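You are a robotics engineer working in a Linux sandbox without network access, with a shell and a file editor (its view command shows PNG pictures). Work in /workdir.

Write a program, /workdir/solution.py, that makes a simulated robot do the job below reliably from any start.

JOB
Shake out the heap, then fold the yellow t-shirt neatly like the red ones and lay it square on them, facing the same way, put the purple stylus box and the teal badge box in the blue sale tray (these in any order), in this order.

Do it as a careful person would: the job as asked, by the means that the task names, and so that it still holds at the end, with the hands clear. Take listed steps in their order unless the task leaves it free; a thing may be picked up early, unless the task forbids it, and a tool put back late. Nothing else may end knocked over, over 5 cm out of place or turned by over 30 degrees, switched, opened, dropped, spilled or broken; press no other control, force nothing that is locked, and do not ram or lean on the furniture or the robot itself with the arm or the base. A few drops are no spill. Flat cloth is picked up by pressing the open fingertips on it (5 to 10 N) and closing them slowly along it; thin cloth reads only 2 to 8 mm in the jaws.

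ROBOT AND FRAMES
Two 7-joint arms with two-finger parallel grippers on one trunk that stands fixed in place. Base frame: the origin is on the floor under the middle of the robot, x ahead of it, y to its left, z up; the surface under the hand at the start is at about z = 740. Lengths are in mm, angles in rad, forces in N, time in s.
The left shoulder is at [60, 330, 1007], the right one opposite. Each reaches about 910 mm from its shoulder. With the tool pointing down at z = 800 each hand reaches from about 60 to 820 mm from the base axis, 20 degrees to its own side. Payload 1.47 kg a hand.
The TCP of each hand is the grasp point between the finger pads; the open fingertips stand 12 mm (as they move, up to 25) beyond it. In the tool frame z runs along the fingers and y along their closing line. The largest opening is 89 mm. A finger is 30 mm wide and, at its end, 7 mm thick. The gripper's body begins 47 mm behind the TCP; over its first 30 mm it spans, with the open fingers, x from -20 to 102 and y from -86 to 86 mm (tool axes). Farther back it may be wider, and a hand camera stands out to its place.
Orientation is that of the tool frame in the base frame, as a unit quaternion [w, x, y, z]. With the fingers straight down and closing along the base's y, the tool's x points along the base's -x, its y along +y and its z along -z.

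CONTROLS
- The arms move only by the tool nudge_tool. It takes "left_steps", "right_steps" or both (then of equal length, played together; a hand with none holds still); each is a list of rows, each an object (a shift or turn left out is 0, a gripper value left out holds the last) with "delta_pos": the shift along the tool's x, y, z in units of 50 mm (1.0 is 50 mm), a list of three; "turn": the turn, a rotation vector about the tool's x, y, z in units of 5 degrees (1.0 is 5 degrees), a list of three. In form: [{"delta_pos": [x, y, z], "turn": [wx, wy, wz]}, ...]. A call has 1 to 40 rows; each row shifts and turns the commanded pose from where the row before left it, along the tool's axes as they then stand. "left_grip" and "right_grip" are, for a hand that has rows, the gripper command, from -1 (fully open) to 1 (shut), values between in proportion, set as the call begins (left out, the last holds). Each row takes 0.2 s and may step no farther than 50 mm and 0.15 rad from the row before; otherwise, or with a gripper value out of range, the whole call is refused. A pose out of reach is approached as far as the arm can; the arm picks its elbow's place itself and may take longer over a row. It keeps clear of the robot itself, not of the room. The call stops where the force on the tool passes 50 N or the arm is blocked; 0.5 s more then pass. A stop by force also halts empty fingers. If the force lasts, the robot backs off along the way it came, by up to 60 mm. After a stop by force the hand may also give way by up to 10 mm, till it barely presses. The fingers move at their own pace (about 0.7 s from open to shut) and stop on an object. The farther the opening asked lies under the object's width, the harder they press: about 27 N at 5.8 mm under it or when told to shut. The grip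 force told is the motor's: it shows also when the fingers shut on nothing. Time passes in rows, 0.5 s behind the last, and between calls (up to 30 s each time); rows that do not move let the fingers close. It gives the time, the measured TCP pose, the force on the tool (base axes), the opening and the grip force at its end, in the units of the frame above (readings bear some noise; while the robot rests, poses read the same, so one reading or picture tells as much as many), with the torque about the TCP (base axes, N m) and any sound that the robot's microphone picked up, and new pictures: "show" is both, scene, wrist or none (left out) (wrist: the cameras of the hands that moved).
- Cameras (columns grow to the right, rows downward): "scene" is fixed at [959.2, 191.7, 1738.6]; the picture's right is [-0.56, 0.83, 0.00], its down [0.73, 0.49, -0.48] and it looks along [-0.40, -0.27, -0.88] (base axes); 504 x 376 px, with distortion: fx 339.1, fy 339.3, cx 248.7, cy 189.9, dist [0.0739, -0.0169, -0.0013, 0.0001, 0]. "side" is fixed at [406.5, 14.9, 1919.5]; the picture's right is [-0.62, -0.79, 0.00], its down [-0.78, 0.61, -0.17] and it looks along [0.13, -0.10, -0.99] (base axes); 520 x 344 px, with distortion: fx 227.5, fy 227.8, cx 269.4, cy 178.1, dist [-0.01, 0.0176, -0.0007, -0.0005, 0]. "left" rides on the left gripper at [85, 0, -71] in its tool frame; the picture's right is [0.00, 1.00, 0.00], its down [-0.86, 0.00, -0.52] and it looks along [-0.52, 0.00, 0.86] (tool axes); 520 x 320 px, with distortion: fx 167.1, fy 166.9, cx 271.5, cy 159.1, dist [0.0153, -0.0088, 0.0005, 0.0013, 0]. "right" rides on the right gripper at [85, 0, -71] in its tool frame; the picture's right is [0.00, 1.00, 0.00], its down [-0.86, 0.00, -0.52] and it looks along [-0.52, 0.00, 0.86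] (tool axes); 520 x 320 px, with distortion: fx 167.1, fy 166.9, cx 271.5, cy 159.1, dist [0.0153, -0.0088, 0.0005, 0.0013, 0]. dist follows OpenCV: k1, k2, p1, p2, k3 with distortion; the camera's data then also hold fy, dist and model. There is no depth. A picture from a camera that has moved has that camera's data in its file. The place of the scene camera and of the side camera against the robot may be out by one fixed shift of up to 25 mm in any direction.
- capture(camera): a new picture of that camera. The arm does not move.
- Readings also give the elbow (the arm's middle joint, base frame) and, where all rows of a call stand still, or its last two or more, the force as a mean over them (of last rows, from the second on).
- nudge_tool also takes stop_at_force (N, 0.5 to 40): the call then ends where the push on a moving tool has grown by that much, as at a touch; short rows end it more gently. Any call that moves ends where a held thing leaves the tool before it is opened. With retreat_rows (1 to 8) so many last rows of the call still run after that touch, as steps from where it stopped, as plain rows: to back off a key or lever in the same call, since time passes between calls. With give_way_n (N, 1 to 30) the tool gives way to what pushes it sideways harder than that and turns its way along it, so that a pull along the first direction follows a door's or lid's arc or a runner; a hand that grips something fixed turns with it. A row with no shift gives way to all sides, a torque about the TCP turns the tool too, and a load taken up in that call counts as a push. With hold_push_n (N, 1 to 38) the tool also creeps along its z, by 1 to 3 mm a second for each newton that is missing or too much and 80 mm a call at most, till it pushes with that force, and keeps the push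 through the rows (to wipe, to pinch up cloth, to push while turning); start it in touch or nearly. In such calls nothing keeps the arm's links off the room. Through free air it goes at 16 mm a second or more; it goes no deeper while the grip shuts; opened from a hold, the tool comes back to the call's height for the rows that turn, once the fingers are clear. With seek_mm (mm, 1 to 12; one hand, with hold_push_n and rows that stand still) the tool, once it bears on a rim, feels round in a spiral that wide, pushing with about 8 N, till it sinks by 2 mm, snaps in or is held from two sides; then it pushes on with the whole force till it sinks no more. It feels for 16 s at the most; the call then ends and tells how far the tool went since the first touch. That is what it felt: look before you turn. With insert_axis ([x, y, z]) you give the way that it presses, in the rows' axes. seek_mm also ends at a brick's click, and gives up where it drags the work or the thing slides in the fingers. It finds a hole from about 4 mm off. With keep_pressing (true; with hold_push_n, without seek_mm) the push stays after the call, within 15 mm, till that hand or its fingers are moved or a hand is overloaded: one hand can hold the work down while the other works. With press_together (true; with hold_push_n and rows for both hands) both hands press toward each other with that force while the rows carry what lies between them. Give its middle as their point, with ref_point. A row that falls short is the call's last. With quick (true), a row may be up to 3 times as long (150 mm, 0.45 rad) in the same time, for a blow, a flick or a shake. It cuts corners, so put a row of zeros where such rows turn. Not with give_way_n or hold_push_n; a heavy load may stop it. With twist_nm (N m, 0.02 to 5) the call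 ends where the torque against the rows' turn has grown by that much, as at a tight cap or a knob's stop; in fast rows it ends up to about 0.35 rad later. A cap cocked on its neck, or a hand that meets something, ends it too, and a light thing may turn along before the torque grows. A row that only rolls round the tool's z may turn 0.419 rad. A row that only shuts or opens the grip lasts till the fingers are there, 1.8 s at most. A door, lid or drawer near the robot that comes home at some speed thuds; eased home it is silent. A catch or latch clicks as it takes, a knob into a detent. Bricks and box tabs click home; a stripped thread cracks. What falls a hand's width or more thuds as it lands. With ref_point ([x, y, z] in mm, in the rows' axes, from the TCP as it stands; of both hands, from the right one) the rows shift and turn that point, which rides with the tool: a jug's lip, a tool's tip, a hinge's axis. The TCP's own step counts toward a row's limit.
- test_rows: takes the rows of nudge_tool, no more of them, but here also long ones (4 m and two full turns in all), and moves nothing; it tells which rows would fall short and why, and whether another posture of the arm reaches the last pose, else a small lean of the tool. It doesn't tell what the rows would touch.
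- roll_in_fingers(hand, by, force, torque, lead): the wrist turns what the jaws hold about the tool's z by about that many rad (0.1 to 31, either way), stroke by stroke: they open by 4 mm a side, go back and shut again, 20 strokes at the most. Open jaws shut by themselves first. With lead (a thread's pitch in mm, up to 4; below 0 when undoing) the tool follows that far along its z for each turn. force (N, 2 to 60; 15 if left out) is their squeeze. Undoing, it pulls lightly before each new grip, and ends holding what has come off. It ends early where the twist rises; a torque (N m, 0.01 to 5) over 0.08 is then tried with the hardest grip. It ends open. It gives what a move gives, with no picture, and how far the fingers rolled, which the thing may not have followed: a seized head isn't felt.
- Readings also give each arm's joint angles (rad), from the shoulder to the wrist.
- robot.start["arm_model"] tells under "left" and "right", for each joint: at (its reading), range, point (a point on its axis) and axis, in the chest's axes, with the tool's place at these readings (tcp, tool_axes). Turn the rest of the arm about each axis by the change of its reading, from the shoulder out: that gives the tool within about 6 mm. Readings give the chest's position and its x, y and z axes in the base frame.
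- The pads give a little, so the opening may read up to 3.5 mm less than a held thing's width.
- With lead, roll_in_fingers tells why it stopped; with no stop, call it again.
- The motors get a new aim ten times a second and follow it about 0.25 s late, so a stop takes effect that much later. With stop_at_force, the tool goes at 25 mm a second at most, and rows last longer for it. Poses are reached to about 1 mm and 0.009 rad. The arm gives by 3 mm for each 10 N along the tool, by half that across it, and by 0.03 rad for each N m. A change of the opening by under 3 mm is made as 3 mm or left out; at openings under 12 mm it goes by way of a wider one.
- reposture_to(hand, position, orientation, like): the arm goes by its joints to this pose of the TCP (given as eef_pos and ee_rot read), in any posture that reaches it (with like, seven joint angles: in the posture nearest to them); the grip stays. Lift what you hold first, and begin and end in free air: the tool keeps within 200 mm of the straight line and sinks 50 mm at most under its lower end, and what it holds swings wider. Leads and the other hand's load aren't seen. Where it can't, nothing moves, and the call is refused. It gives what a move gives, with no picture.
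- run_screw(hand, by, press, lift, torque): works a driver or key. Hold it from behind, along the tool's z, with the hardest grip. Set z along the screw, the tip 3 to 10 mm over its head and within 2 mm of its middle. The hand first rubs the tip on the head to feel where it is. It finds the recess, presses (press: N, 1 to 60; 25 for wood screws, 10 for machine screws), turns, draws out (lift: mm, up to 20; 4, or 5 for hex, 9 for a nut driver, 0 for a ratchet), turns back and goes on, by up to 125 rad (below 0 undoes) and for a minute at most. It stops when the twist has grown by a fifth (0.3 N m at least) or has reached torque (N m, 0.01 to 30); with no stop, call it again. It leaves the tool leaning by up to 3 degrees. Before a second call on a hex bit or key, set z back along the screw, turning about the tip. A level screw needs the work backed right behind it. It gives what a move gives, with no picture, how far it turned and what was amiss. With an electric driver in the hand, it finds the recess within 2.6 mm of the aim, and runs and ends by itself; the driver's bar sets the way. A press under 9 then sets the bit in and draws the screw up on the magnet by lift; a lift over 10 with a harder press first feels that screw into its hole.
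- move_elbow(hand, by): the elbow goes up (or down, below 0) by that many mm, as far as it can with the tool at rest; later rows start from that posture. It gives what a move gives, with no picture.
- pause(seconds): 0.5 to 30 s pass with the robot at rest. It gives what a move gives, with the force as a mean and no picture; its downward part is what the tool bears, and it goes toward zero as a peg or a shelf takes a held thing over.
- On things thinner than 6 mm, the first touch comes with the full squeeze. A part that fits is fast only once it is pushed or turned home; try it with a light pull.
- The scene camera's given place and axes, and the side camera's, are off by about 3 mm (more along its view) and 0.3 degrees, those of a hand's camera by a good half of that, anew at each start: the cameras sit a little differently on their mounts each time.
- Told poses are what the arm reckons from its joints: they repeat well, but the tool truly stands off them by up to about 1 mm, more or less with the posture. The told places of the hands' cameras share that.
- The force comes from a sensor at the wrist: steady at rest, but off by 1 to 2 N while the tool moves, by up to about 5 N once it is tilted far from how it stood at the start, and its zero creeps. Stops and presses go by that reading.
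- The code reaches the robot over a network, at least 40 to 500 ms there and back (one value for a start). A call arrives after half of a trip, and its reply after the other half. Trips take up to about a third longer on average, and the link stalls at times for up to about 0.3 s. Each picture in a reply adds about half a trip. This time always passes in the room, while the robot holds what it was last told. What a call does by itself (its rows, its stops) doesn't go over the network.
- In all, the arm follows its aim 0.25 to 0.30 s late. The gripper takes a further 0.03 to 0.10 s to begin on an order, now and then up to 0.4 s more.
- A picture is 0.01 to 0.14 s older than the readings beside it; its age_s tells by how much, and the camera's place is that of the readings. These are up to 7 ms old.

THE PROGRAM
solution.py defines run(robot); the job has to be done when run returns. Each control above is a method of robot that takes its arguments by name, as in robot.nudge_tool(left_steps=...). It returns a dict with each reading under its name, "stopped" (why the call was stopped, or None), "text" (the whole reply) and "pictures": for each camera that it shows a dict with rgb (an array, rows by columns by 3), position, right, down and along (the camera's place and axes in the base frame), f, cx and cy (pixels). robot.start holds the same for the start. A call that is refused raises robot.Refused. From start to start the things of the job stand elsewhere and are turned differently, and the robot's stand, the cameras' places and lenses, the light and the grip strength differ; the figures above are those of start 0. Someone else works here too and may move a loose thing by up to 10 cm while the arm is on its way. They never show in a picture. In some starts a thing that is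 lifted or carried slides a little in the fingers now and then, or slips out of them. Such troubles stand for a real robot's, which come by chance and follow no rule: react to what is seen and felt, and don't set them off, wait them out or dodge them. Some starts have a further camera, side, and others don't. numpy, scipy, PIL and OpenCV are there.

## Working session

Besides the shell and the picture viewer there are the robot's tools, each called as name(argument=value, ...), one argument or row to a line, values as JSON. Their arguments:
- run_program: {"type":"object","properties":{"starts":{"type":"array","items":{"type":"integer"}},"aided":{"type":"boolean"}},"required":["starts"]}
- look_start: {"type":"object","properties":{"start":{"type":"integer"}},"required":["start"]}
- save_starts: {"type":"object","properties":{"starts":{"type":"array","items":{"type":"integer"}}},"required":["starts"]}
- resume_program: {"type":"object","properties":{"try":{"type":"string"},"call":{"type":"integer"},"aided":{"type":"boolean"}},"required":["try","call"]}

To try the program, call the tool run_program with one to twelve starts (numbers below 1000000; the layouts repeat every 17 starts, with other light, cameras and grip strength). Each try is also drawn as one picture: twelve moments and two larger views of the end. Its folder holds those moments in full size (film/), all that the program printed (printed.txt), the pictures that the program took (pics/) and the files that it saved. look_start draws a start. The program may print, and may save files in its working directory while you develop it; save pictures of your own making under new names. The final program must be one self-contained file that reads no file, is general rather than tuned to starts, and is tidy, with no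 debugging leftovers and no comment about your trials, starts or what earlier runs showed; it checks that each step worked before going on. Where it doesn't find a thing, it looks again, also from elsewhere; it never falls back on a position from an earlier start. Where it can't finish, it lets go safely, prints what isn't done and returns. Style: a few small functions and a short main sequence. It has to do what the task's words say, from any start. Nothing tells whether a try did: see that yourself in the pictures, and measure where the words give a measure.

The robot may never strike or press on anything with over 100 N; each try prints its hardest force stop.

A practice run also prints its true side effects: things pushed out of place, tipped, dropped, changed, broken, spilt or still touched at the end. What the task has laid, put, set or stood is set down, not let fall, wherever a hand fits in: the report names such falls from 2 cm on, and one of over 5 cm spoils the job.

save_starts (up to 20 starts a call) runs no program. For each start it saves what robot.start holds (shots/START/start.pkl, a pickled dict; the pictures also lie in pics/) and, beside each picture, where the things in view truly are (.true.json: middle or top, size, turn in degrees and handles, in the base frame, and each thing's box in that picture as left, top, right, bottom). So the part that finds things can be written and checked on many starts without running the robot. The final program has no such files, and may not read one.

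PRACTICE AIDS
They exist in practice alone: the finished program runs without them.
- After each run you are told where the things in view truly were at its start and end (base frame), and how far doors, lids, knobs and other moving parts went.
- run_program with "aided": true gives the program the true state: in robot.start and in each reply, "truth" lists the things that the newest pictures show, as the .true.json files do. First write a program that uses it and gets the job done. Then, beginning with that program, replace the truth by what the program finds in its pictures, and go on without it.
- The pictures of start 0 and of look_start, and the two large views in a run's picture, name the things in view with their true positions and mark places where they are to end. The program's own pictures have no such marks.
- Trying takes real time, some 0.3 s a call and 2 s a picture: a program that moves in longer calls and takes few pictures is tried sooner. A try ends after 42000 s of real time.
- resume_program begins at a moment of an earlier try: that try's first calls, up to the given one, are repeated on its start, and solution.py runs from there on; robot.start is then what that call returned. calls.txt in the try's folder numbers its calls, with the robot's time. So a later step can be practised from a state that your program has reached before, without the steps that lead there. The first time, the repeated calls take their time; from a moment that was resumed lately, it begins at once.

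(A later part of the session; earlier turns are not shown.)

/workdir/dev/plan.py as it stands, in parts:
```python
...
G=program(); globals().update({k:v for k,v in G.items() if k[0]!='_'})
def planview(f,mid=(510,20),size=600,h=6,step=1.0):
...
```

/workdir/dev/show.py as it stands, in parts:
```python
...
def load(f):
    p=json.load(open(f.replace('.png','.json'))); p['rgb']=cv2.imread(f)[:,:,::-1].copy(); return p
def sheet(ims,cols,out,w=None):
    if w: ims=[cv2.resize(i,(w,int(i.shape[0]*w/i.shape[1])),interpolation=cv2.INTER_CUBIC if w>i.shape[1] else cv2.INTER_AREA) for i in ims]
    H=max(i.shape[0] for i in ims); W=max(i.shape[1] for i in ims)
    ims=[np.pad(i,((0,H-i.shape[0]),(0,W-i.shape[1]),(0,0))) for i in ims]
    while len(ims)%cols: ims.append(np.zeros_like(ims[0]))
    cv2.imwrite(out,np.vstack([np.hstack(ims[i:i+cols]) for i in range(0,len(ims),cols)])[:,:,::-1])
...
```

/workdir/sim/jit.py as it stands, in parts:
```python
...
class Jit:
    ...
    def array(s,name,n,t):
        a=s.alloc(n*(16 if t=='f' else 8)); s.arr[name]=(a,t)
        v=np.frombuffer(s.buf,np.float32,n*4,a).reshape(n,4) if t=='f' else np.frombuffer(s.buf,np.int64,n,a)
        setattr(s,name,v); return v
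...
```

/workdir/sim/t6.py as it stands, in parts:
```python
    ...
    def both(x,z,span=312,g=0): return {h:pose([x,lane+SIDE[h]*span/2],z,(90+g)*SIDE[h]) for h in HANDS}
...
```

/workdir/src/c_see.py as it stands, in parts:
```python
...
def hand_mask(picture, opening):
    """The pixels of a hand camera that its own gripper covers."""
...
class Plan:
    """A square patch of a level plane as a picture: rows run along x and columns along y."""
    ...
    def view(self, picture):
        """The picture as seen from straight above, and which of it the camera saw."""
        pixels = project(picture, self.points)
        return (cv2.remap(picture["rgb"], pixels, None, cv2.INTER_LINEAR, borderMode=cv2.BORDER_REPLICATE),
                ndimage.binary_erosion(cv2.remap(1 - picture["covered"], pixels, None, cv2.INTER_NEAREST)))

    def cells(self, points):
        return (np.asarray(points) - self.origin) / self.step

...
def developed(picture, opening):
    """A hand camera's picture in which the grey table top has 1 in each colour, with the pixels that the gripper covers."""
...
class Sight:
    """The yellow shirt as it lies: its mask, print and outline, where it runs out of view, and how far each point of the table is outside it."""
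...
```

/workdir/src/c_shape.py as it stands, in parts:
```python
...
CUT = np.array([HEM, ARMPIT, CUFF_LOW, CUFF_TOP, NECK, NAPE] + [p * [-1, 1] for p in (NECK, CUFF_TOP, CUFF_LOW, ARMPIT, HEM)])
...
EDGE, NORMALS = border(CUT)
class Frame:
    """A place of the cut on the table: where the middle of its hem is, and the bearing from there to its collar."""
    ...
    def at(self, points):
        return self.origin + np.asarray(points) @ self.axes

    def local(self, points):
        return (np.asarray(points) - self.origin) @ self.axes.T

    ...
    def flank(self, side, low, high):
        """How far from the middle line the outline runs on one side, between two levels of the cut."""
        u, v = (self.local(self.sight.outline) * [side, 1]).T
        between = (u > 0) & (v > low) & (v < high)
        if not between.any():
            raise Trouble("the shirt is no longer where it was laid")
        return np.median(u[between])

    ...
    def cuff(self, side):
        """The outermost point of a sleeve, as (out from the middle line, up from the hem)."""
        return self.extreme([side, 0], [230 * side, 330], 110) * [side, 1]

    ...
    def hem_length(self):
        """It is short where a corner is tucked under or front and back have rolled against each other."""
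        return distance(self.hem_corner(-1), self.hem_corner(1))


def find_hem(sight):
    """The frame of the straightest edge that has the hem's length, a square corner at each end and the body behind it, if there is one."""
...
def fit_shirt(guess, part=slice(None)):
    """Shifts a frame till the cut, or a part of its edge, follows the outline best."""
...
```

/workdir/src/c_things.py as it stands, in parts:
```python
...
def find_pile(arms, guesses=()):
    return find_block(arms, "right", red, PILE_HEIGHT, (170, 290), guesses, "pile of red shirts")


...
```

run_program(
  starts=[200,204,205,207,210,213],
  aided=false,
)

```text
start 200: the program ran to its end; ended at 735 s after 248 calls; force stops 0; side effects: none; picture: runs/021_start200/film.png
truly, at the start (base frame, mm): yellow t-shirt middle [783.0, -328.0, 775.0], its own corners (two of the hem, then the upper outer ends) [[711.0, -291.0, 742.0], [788.0, -306.0, 741.0], [758.0, -425.0, 741.0], [758.0, -237.0, 743.0]], the middle of its top edge [846.0, -414.0, 742.0], 17% lying open; purple stylus box middle [614.0, 472.0, 761.0], turned -88.0 degrees; sale tray top [734.0, 469.0, 753.0], turned -91.0 degrees; teal badge box middle [492.0, 491.0, 763.0], turned -16.0 degrees; sale board middle [654.0, 471.0, 744.0], turned -91.0 degrees; folded red t-shirt middle [455.0, -318.0, 771.0], turned -86.0 degrees
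truly, at the end (base frame, mm): yellow t-shirt middle [451.0, -324.0, 795.0], its own corners (two of the hem, then the upper outer ends) [[563.0, -228.0, 783.0], [572.0, -416.0, 775.0], [472.0, -351.0, 794.0], [463.0, -276.0, 794.0]], the middle of its top edge [570.0, -329.0, 783.0], 28% lying open; purple stylus box middle [734.0, 440.0, 765.0], turned -1.0 degrees; sale tray top [735.0, 469.0, 753.0], turned -91.0 degrees; teal badge box middle [746.0, 505.0, 767.0], turned -1.0 degrees; sale board middle [654.0, 471.0, 744.0], turned -91.0 degrees; blue sale tray middle [735.0, 469.0, 763.0], turned -91.0 degrees; folded red t-shirt middle [455.0, -318.0, 771.0], turned -86.0 degrees; folded red t-shirt middle [468.0, -322.0, 750.0], turned -88.0 degrees; green shorts middle [714.0, 714.0, 773.0], its own corners (two of the hem, then the upper outer ends) [[704.0, 668.0, 741.0], [834.0, 677.0, 741.0], [833.0, 782.0, 746.0], [684.0, 807.0, 742.0]], the middle of its top edge [790.0, 734.0, 741.0], 18% lying open
truly, parts that move: furnace filter door turns from 0 (shut) to 95 (open) degrees: -0 at the start, -0 to -0 on the way, -0 at the end

start 204: the program ran to its end; ended at 372 s after 121 calls; force stops 0; side effects: none; picture: runs/021_start204/film.png
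truly, at the start (base frame, mm): yellow t-shirt middle [711.0, -528.0, 775.0], its own corners (two of the hem, then the upper outer ends) [[631.0, -521.0, 742.0], [707.0, -505.0, 741.0], [724.0, -627.0, 741.0], [653.0, -453.0, 743.0]], the middle of its top edge [802.0, -584.0, 742.0], 17% lying open; purple stylus box middle [556.0, 262.0, 761.0], turned -91.0 degrees; sale tray top [676.0, 254.0, 753.0], turned -94.0 degrees; teal badge box middle [413.0, 279.0, 760.0], turned -23.0 degrees; sale board middle [596.0, 259.0, 744.0], turned -94.0 degrees; blue sale tray middle [676.0, 254.0, 763.0], turned -94.0 degrees; folded red t-shirt middle [406.0, -524.0, 771.0], turned -91.0 degrees; folded red t-shirt middle [415.0, -533.0, 750.0], turned -94.0 degrees
truly, at the end (base frame, mm): yellow t-shirt middle [409.0, -534.0, 795.0], its own corners (two of the hem, then the upper outer ends) [[538.0, -493.0, 787.0], [511.0, -606.0, 792.0], [420.0, -586.0, 798.0], [432.0, -539.0, 791.0]], the middle of its top edge [525.0, -550.0, 792.0], 28% lying open; purple stylus box middle [673.0, 226.0, 765.0], turned 177.0 degrees; sale tray top [677.0, 254.0, 753.0], turned -94.0 degrees; teal badge box middle [680.0, 290.0, 767.0], turned -3.0 degrees; sale board middle [596.0, 259.0, 744.0], turned -94.0 degrees; blue sale tray middle [677.0, 254.0, 763.0], turned -94.0 degrees; folded red t-shirt middle [406.0, -524.0, 771.0], turned -91.0 degrees; folded red t-shirt middle [415.0, -533.0, 750.0], turned -94.0 degrees; green shorts middle [664.0, 514.0, 773.0], its own corners (two of the hem, then the upper outer ends) [[654.0, 468.0, 741.0], [784.0, 477.0, 741.0], [783.0, 582.0, 746.0], [634.0, 607.0, 742.0]], the middle of its top edge [740.0, 534.0, 741.0],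 18% lying open
truly, parts that move: furnace filter door turns from 0 (shut) to 95 (open) degrees: -0 at the start, -0 to -0 on the way, -0 at the end

start 205: the program ran to its end; ended at 190 s after 70 calls; force stops 0; side effects: none; picture: runs/021_start205/film.png
truly, at the start (base frame, mm): yellow t-shirt middle [751.0, -399.0, 775.0], its own corners (two of the hem, then the upper outer ends) [[671.0, -405.0, 742.0], [744.0, -377.0, 741.0], [780.0, -494.0, 741.0], [682.0, -334.0, 743.0]], the middle of its top edge [850.0, -439.0, 742.0], 17% lying open; purple stylus box middle [565.0, 405.0, 761.0], turned -87.0 degrees; sale tray top [685.0, 405.0, 753.0], turned -90.0 degrees; teal badge box middle [307.0, 415.0, 754.0], turned 68.0 degrees; folded red t-shirt middle [395.0, -360.0, 771.0], turned -88.0 degrees; folded red t-shirt middle [405.0, -367.0, 750.0], turned -91.0 degrees; sale board middle [605.0, 405.0, 744.0], turned -90.0 degrees; blue sale tray middle [685.0, 405.0, 763.0], turned -90.0 degrees
truly, at the end (base frame, mm): yellow t-shirt middle [390.0, -367.0, 795.0], its own corners (two of the hem, then the upper outer ends) [[499.0, -307.0, 791.0], [498.0, -404.0, 788.0], [404.0, -416.0, 797.0], [433.0, -338.0, 787.0]], the middle of its top edge [515.0, -379.0, 783.0], 29% lying open; purple stylus box middle [687.0, 377.0, 765.0], turned -1.0 degrees; sale tray top [685.0, 405.0, 753.0], turned -90.0 degrees; teal badge box middle [685.0, 442.0, 767.0], turned 0.0 degrees; sale board middle [605.0, 405.0, 744.0], turned -90.0 degrees; blue sale tray middle [685.0, 405.0, 763.0], turned -90.0 degrees; folded red t-shirt middle [395.0, -360.0, 771.0], turned -88.0 degrees; folded red t-shirt middle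 [405.0, -367.0, 750.0], turned -91.0 degrees; green shorts middle [664.0, 664.0, 773.0], its own corners (two of the hem, then the upper outer ends) [[654.0, 618.0, 741.0], [784.0, 627.0, 741.0], [783.0, 732.0, 746.0], [634.0, 757.0, 742.0]], the middle of its top edge [740.0, 684.0, 741.0], 18% lying open
truly, parts that move: furnace filter door turns from 0 (shut) to 95 (open) degrees: -0 at the start, -0 to -0 on the way, -0 at the end

start 207: the program ran to its end; ended at 285 s after 96 calls; force stops 0; side effects: none; picture: runs/021_start207/film.png
truly, at the start (base frame, mm): yellow t-shirt middle [673.0, -539.0, 775.0], its own corners (two of the hem, then the upper outer ends) [[593.0, -546.0, 742.0], [665.0, -517.0, 741.0], [704.0, -634.0, 741.0], [603.0, -475.0, 743.0]], the middle of its top edge [773.0, -577.0, 742.0], 17% lying open; purple stylus box middle [510.0, 259.0, 761.0], turned -81.0 degrees; sale tray top [629.0, 272.0, 753.0], turned -84.0 degrees; teal badge box middle [394.0, 303.0, 763.0], turned 65.0 degrees; folded red t-shirt middle [357.0, -535.0, 771.0], turned -94.0 degrees; sale board middle [550.0, 264.0, 744.0], turned -84.0 degrees; folded red t-shirt middle [366.0, -548.0, 750.0], turned -97.0 degrees; blue sale tray middle [629.0, 272.0, 763.0], turned -84.0 degrees
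truly, at the end (base frame, mm): yellow t-shirt middle [358.0, -545.0, 796.0], its own corners (two of the hem, then the upper outer ends) [[479.0, -482.0, 787.0], [462.0, -599.0, 786.0], [407.0, -611.0, 792.0], [376.0, -515.0, 790.0]], the middle of its top edge [476.0, -573.0, 779.0], 28% lying open; purple stylus box middle [637.0, 248.0, 765.0], turned -179.0 degrees; sale tray top [634.0, 279.0, 753.0], turned -87.0 degrees; teal badge box middle [634.0, 316.0, 767.0], turned 3.0 degrees; sale board middle [552.0, 272.0, 744.0], turned -86.0 degrees; blue sale tray middle [634.0, 279.0, 763.0], turned -87.0 degrees; folded red t-shirt middle [357.0, -535.0, 771.0], turned -94.0 degrees; folded red t-shirt middle [366.0, -548.0, 750.0], turned -97.0 degrees; green shorts middle [614.0, 514.0, 773.0], its own corners (two of the hem, then the upper outer ends) [[604.0, 468.0, 741.0], [734.0, 477.0, 741.0], [733.0, 582.0, 746.0], [584.0, 607.0, 742.0]], the middle of its top edge [690.0, 534.0, 741.0], 18% lying open
truly, parts that move: furnace filter door turns from 0 (shut) to 95 (open) degrees: -0 at the start, -0 to -0 on the way, -0 at the end

start 210: the program ran to its end; ended at 318 s after 111 calls; force stops 0; side effects: none; picture: runs/021_start210/film.png
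truly, at the start (base frame, mm): yellow t-shirt middle [790.0, -454.0, 775.0], its own corners (two of the hem, then the upper outer ends) [[711.0, -469.0, 742.0], [780.0, -433.0, 741.0], [830.0, -546.0, 741.0], [714.0, -398.0, 743.0]], the middle of its top edge [893.0, -483.0, 742.0], 17% lying open; purple stylus box middle [615.0, 355.0, 761.0], turned -87.0 degrees; sale tray top [735.0, 355.0, 753.0], turned -90.0 degrees; teal badge box middle [459.0, 395.0, 759.0], turned 42.0 degrees; folded red t-shirt middle [442.0, -417.0, 771.0], turned -89.0 degrees; folded red t-shirt middle [452.0, -424.0, 750.0], turned -92.0 degrees
truly, at the end (base frame, mm): yellow t-shirt middle [428.0, -426.0, 796.0], its own corners (two of the hem, then the upper outer ends) [[556.0, -336.0, 791.0], [534.0, -471.0, 787.0], [414.0, -494.0, 795.0], [449.0, -425.0, 786.0]], the middle of its top edge [551.0, -449.0, 783.0], 29% lying open; purple stylus box middle [738.0, 330.0, 765.0], turned 180.0 degrees; sale tray top [735.0, 355.0, 753.0], turned -90.0 degrees; teal badge box middle [737.0, 389.0, 767.0], turned 0.0 degrees; sale board middle [655.0, 355.0, 744.0], turned -90.0 degrees; blue sale tray middle [735.0, 355.0, 763.0], turned -90.0 degrees; folded red t-shirt middle [442.0, -417.0, 771.0], turned -89.0 degrees; folded red t-shirt middle [452.0, -424.0, 750.0], turned -92.0 degrees; green shorts middle [714.0, 614.0, 773.0], its own corners (two of the hem, then the upper outer ends) [[704.0, 568.0, 741.0], [834.0, 577.0, 741.0], [833.0, 682.0, 746.0], [684.0, 707.0, 742.0]], the middle of its top edge [790.0, 634.0, 741.0], 18% lying open
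truly, parts that move: furnace filter door turns from 0 (shut) to 95 (open) degrees: -0 at the start, -0 to -0 on the way, -0 at the end

start 213: the program ran to its end; ended at 322 s after 114 calls; force stops 0; side effects: none; picture: runs/021_start213/film.png
truly, at the start (base frame, mm): yellow t-shirt middle [721.0, -350.0, 775.0], its own corners (two of the hem, then the upper outer ends) [[643.0, -371.0, 742.0], [709.0, -330.0, 741.0], [768.0, -438.0, 741.0], [640.0, -300.0, 743.0]], the middle of its top edge [826.0, -369.0, 742.0], 18% lying open; purple stylus box middle [565.0, 405.0, 761.0], turned -87.0 degrees; sale tray top [685.0, 405.0, 753.0], turned -90.0 degrees; teal badge box middle [304.0, 332.0, 754.0], turned 134.0 degrees; folded red t-shirt middle [406.0, -388.0, 771.0], turned -87.0 degrees; folded red t-shirt middle [417.0, -393.0, 750.0], turned -89.0 degrees; sale board middle [605.0, 405.0, 744.0], turned -90.0 degrees
truly, at the end (base frame, mm): yellow t-shirt middle [394.0, -388.0, 796.0], its own corners (two of the hem, then the upper outer ends) [[504.0, -327.0, 788.0], [510.0, -457.0, 790.0], [409.0, -414.0, 786.0], [430.0, -334.0, 791.0]], the middle of its top edge [512.0, -382.0, 784.0], 27% lying open; purple stylus box middle [684.0, 373.0, 765.0], turned -2.0 degrees; sale tray top [686.0, 405.0, 753.0], turned -90.0 degrees; teal badge box middle [682.0, 438.0, 767.0], turned 179.0 degrees; sale board middle [605.0, 405.0, 744.0], turned -90.0 degrees; blue sale tray middle [686.0, 405.0, 763.0], turned -90.0 degrees; folded red t-shirt middle [406.0, -388.0, 771.0], turned -87.0 degrees; folded red t-shirt middle [417.0, -393.0, 750.0], turned -89.0 degrees; green shorts middle [664.0, 664.0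, 773.0], its own corners (two of the hem, then the upper outer ends) [[654.0, 618.0, 741.0], [784.0, 627.0, 741.0], [783.0, 732.0, 746.0], [634.0, 757.0, 742.0]], the middle of its top edge [740.0, 684.0, 741.0], 18% lying open
truly, parts that move: furnace filter door turns from 0 (shut) to 95 (open) degrees: -0 at the start, -0 to -0 on the way, -0 at the end
```

```bash
cd /workdir; for d in runs/021*; do echo $d; cat $d/printed.txt; done; python3 dev/ck.py runs/021*; cat dev/ck.py; ls runs/021_start200 runs/021_start200/film
```

```text
runs/021_start200
runs/021_start204
runs/021_start205
runs/021_start207
runs/021_start210
runs/021_start213
runs/021_start200 [121. 109.] [-117. -120.] 223 216 9 2257 ok
runs/021_start204 [129. 105.] [-115. -117.] 226 216 11 2199 ok
runs/021_start205 [120. 103.] [-120. -113.] 230 210 6 2237 ok
runs/021_start207 [123. 108.] [-114. -117.] 225 215 9 2183 ok
runs/021_start210 [117. 104.] [-138. -117.] 233 216 10 2397 ok
runs/021_start213 [113. 105.] [-125. -111.] 226 210 6 2237 ok
import sys,re; sys.path[:0]=['/workdir/dev']; from plan import *
for d in sys.argv[1:]:
    F=sorted(os.path.basename(f) for f in glob.glob(d+'/pics/*_right.png')); both=[f for f in F if os.path.exists(d+'/pics/'+f.replace('right','left'))]; after=[f for f in F if f>both[-1]]
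    if len(after)<2: continue
    P=[developed(load(d+'/pics/'+f),89) for f in after[:2]]
    G['look_down']=lambda *a:P[0]; pile=find_pile(None)
    G['look_down']=lambda *a:P[1]
    class A:
        def move(s,*a): pass
        def shifted(s,*a,**k): pass
    class R:
        def aside(s,h): pass
    r=R(); r.pile=pile; s=Sight([P[1]],pile.middle,600,63); o=pile.local(s.outline); b=Block(s.outline)
    try: check_stack(A(),r); v='ok'
    except Trouble as e: v=e
    print(d,o.max(0).round(),o.min(0).round(),round(b.length),round(b.width),round(b.beyond(s.outline).max()),s.ink.sum(),v)
runs/021_start200:
calls.txt
film
film.png
pics
printed.txt
solution.py

runs/021_start200/film:
00_0s.png
01_29s.png
02_69s.png
03_97s.png
04_125s.png
05_163s.png
06_237s.png
07_302s.png
08_375s.png
09_469s.png
10_653s.png
11_735s.png
```

View /workdir/runs/021_start200/film.png

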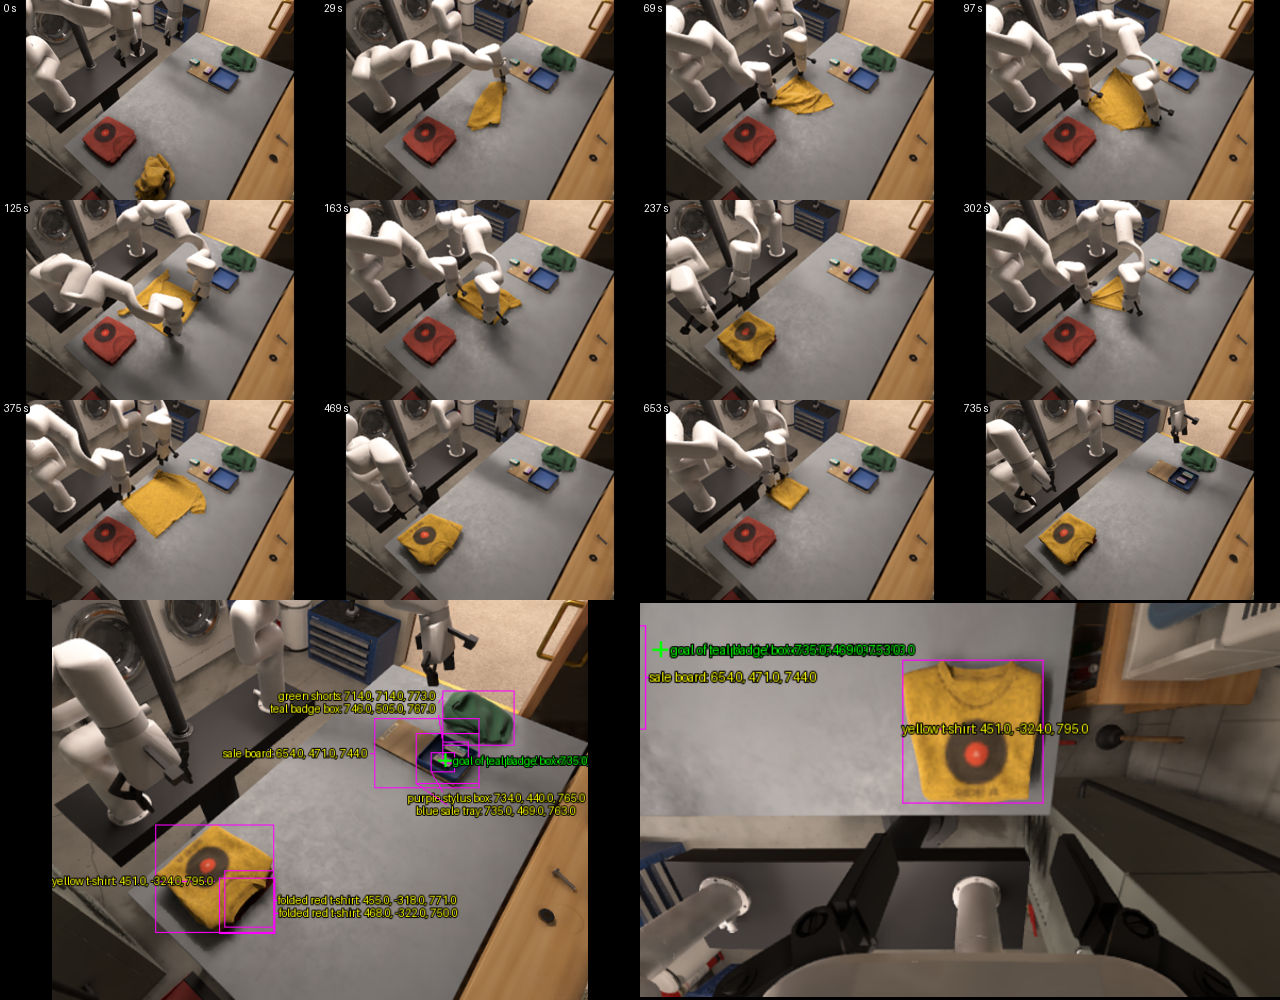

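```bash
cd /workdir; cat dev/plan.py; cat > dev/ends.py <<'E'
import sys; sys.path[:0]=['/workdir/dev']; from plan import *
from PIL import Image
T=[]
for d in sys.argv[2:]:
    F=sorted(os.path.basename(f) for f in glob.glob(d+'/pics/*_right.png')); both=[f for f in F if os.path.exists(d+'/pics/'+f.replace('right','left'))]; after=[f for f in F if f>both[-1]]
    P=[developed(load(d+'/pics/'+f),89) for f in after[:2]]
    G['look_down']=lambda *a:P[0]; pile=find_pile(None)
    row=[]
    for p,h in zip(P,(41,63)):
        pl=Plan(pile.middle,340,h,1.0); rgb,_=pl.view(p); im=np.clip(rgb*140,0,255).astype(np.uint8).copy()
        c=np.array([pile.at(a*122,b*107.5) for a,b in((1,1),(1,-1),(-1,-1),(-1,1))]); cv2.polylines(im,[pl.cells(c)[:,::-1].astype(np.int32)],True,(0,255,255),1)
        im=im[::-1,::-1].copy(); cv2.putText(im,d.split('start')[1],(4,16),0,0.5,(255,255,255),1); row.append(im)
    T.append(np.hstack(row))
while len(T)%2: T.append(T[0]*0)
Image.fromarray(np.vstack([np.hstack(T[i:i+2]) for i in range(0,len(T),2)])).save(sys.argv[1])
E
python3 dev/ends.py /tmp/ends21.png runs/021*
```

```text
import sys; sys.path[:0]=['/workdir/dev','/workdir/sim']; from run import *
G=program(); globals().update({k:v for k,v in G.items() if k[0]!='_'})
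def planview(f,mid=(510,20),size=600,h=6,step=1.0):
    P=[load(q) for q in(f,f.replace('left','right')) if os.path.exists(q)] if 'left' in f else [load(f)]
    pl=Plan(mid,size,h,step); V=[]
    for p in P: p['covered']=hand_mask(p,89); V.append(pl.view(p))
    im=V[0][0] if len(V)==1 else np.where((V[0][1]&((pl.y>np.mean([p['position'][1] for p in P]))|~V[1][1]))[...,None],V[0][0],V[1][0])
    im=np.ascontiguousarray(im[::-1,::-1]); n=im.shape[0]
    for v in range(-1000,1100,50):
        r=n-1-int((v-pl.origin[0])/step); c=n-1-int((v-pl.origin[1])/step)
        if 0<=r<n: cv2.line(im,(0,r),(8,r),(0,255,255)); cv2.putText(im,str(v),(10,r+3),0,0.3,(0,255,255))
        if 0<=c<n: cv2.line(im,(c,n),(c,n-8),(0,255,255)); cv2.putText(im,str(v),(c-10,n-10),0,0.3,(0,255,255))
    return lab(im,f.split('/')[-3]+' '+os.path.basename(f)[:3])
if __name__=='__main__':
    cols=int(sys.argv[1]); mid=eval(sys.argv[2]); size=int(sys.argv[3]); step=float(sys.argv[4])
    sheet([planview(f,mid,size,step=step) for f in sys.argv[5:]],cols,'/workdir/view/a.png')
```

View /tmp/ends21.png

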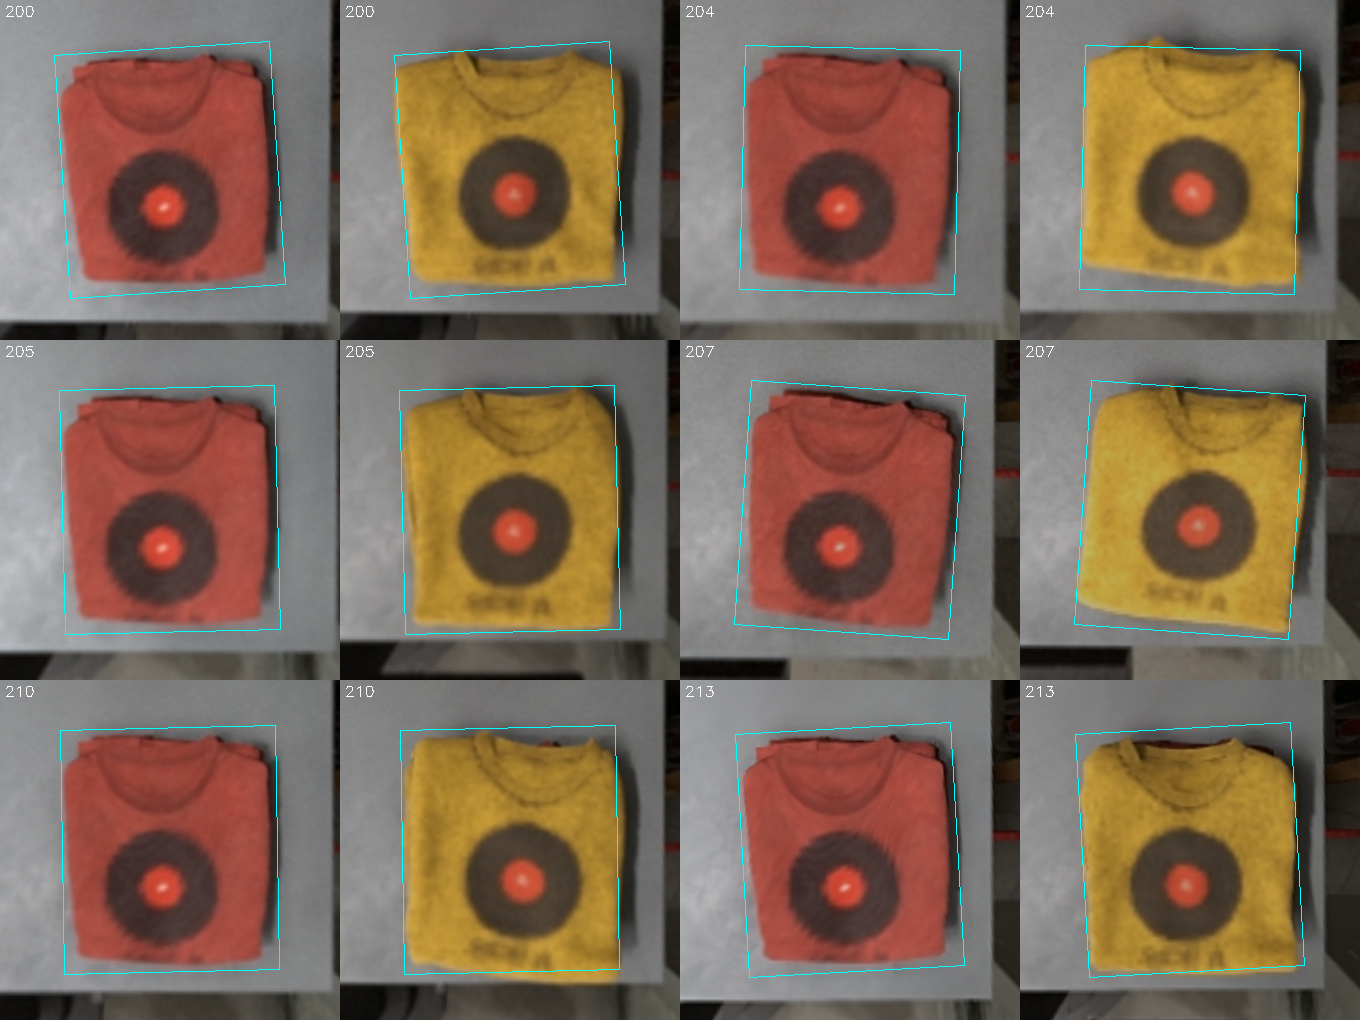

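```bash
cd /workdir; cat > dev/lanes.py <<'E'
import sys; sys.path[:0]=['/workdir/dev']; from plan import *
d=sys.argv[1]; lo,hi=int(sys.argv[2]),int(sys.argv[3]); mid=eval(sys.argv[4]); cols=int(sys.argv[5]) if len(sys.argv)>5 else 6
F=sorted(os.path.basename(f) for f in glob.glob(d+'/pics/*_right.png'))
T=[]
for f in F:
    if lo<=int(f[:3])<=hi:
        l=d+'/pics/'+f.replace('right','left')
        if os.path.exists(l): T.append(planview(l,mid,760,step=3.0))
        else:
            p=load(d+'/pics/'+f); T.append(planview(d+'/pics/'+f,p['position'][:2],760,step=3.0))
sheet(T,cols,'/workdir/view/a.png'); print(len(T))
E
python3 dev/lanes.py runs/021_start200 0 999 "(560,80)" 7; grep -c . runs/021_start200/calls.txt; head -5 runs/021_start200/calls.txt | cut -c1-250
```

```text
44
248
1 3.9 s reposture_to
2 7.4 s reposture_to
3 8.6 s nudge_tool
4 10.3 s nudge_tool
5 13.0 s nudge_tool
```

View /workdir/view/a.png

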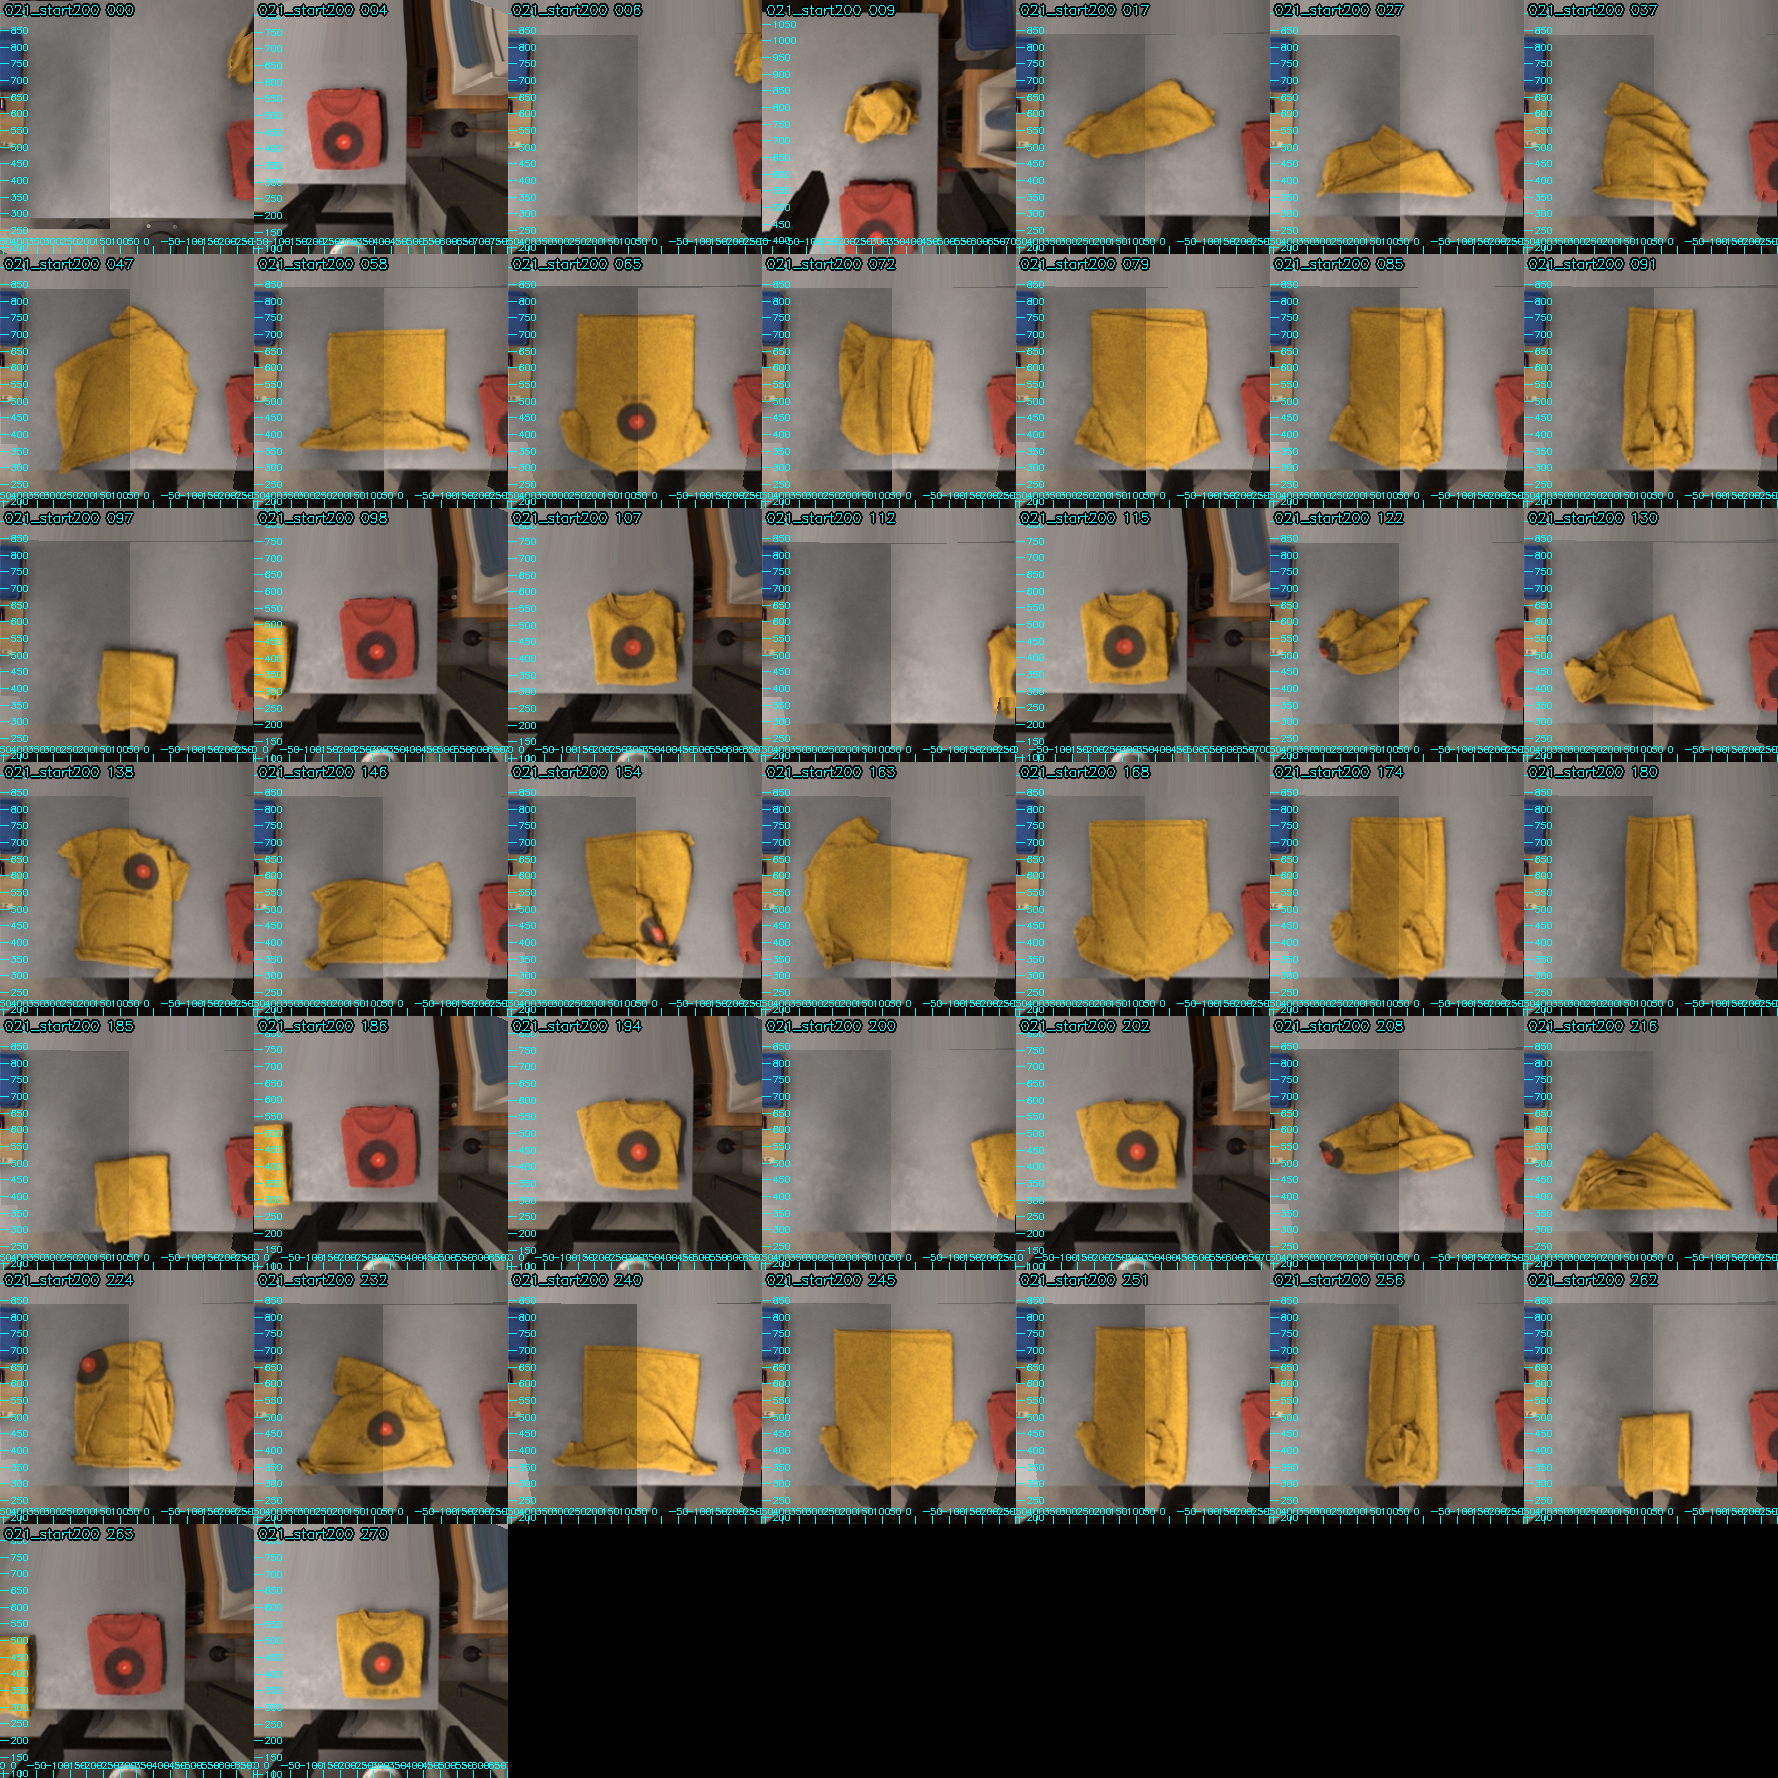

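```bash
cd /workdir; cat > dev/tr.py <<'E'
import sys; sys.path[:0]=['/workdir/dev']; from plan import *
d=sys.argv[1]; mid=eval(sys.argv[2])
T=[]
for f in sorted(glob.glob(d+'/pics/*_left.png')):
    p=load(f); p['covered']=hand_mask(p,89); pl=Plan(mid,520,20,2.0); im,seen=pl.view(p); im=np.ascontiguousarray(im[::-1,::-1])
    cv2.line(im,(130,0),(130,260),(0,255,255)); cv2.line(im,(0,130),(260,130),(0,255,255))
    T.append(lab(im,os.path.basename(f)[:3]))
sheet(T,6,'/workdir/view/a.png')
E
python3 dev/tr.py runs/021_start207 "(560,230)"
```

```text
(no output)
```

View /workdir/view/a.png

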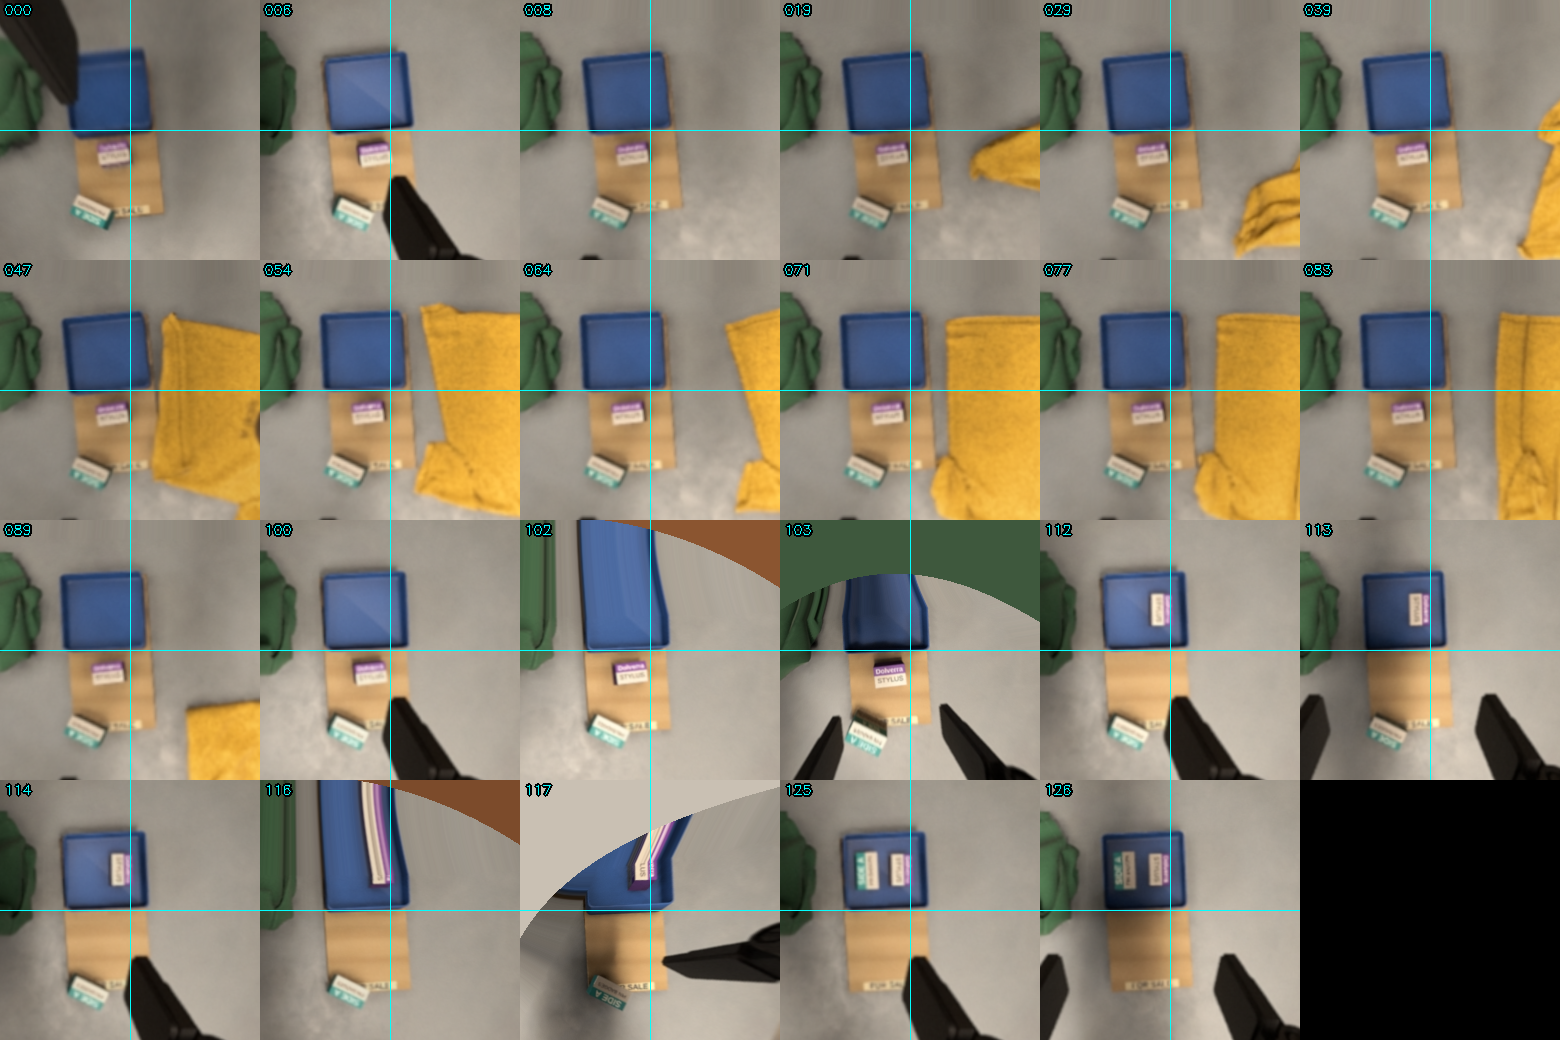

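```bash
cd /workdir; cat > dev/steps.py <<'E'
import sys; sys.path[:0]=['/workdir/dev']; from plan import *
T=[]
for d in sys.argv[1:]:
    F=sorted(os.path.basename(f) for f in glob.glob(d+'/pics/*_right.png')); both=[f for f in F if os.path.exists(d+'/pics/'+f.replace('right','left'))]
    L=both[-4:]
    S=[]
    for f,h in zip(L,(4,4,8,12)):
        P=[developed(load(d+'/pics/'+q),89) for q in (f.replace('right','left'),f)]
        S.append(Sight(P,[560,0],1000,h))
    sh=fit_shirt(find_hem(S[0])); mid=sh.at([0,230])
    s1=fit_shirt(Frame(S[1],sh.origin,sh.angle),EDGE[:,0]<60)
    s2=Frame(S[2],s1.origin,s1.angle)
    print(d,'hem',round(sh.hem_length()),'cuffs',sh.cuff(1).round(),sh.cuff(-1).round(),'shift1',sh.local(s1.at([[0,0],[0,450]])).round().tolist(),
      'R1',[round(s1.flank(1,l,l+60)) for l in (20,140,260,340)],'R2',[round(s2.flank(1,l,l+60)) for l in (20,140,260,340)],'L2',[round(s2.flank(-1,l,l+60)) for l in (20,140,260,340)])
    for f,fr in zip(L,(sh,s1,s1,s1)):
        im=planview(d+'/pics/'+f.replace('right','left'),mid,580,step=1.6)
        im=np.ascontiguousarray(im); n=im.shape[0]; o=np.array(mid)-290
        px=lambda p:(n-1-(np.array(p)-o)/1.6)[...,::-1].astype(np.int32)
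        cv2.polylines(im,[px(fr.at(CUT))],True,(255,0,255),1); cv2.polylines(im,[px(fr.at([[0,-20],[0,490]]))],False,(255,0,255),1)
        T.append(im)
sheet(T,4,'/workdir/view/a.png')
E
python3 dev/steps.py runs/021_start204 runs/021_start207 runs/021_start210 runs/021_start213; cp view/a.png /tmp/s1.png; python3 dev/steps.py runs/021_start200 runs/021_start205
```

```text
runs/021_start204 hem 336 cuffs [215. 302.] [257. 351.] shift1 [[21.0, -4.0], [0.0, 446.0]] R1 [112, 113, 102, 97] R2 [92, 102, 98, 95] L2 [118, 121, 113, 113]
runs/021_start207 hem 336 cuffs [207. 386.] [210. 361.] shift1 [[23.0, -1.0], [2.0, 449.0]] R1 [107, 101, 74, 68] R2 [86, 89, 73, 71] L2 [128, 130, 124, 118]
runs/021_start210 hem 336 cuffs [216. 333.] [246. 321.] shift1 [[26.0, -3.0], [-5.0, 446.0]] R1 [101, 107, 109, 110] R2 [88, 96, 102, 104] L2 [105, 109, 106, 108]
runs/021_start213 hem 336 cuffs [221. 343.] [210. 315.] shift1 [[21.0, -1.0], [2.0, 449.0]] R1 [108, 114, 115, 110] R2 [92, 100, 104, 103] L2 [95, 99, 97, 96]
runs/021_start200 hem 336 cuffs [248. 316.] [218. 327.] shift1 [[21.0, -4.0], [0.0, 445.0]] R1 [98, 105, 110, 111] R2 [80, 91, 99, 104] L2 [105, 108, 108, 110]
runs/021_start205 hem 342 cuffs [217. 285.] [218. 326.] shift1 [[24.0, -3.0], [-5.0, 446.0]] R1 [99, 108, 108, 108] R2 [75, 87, 94, 101] L2 [106, 108, 105, 104]
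```

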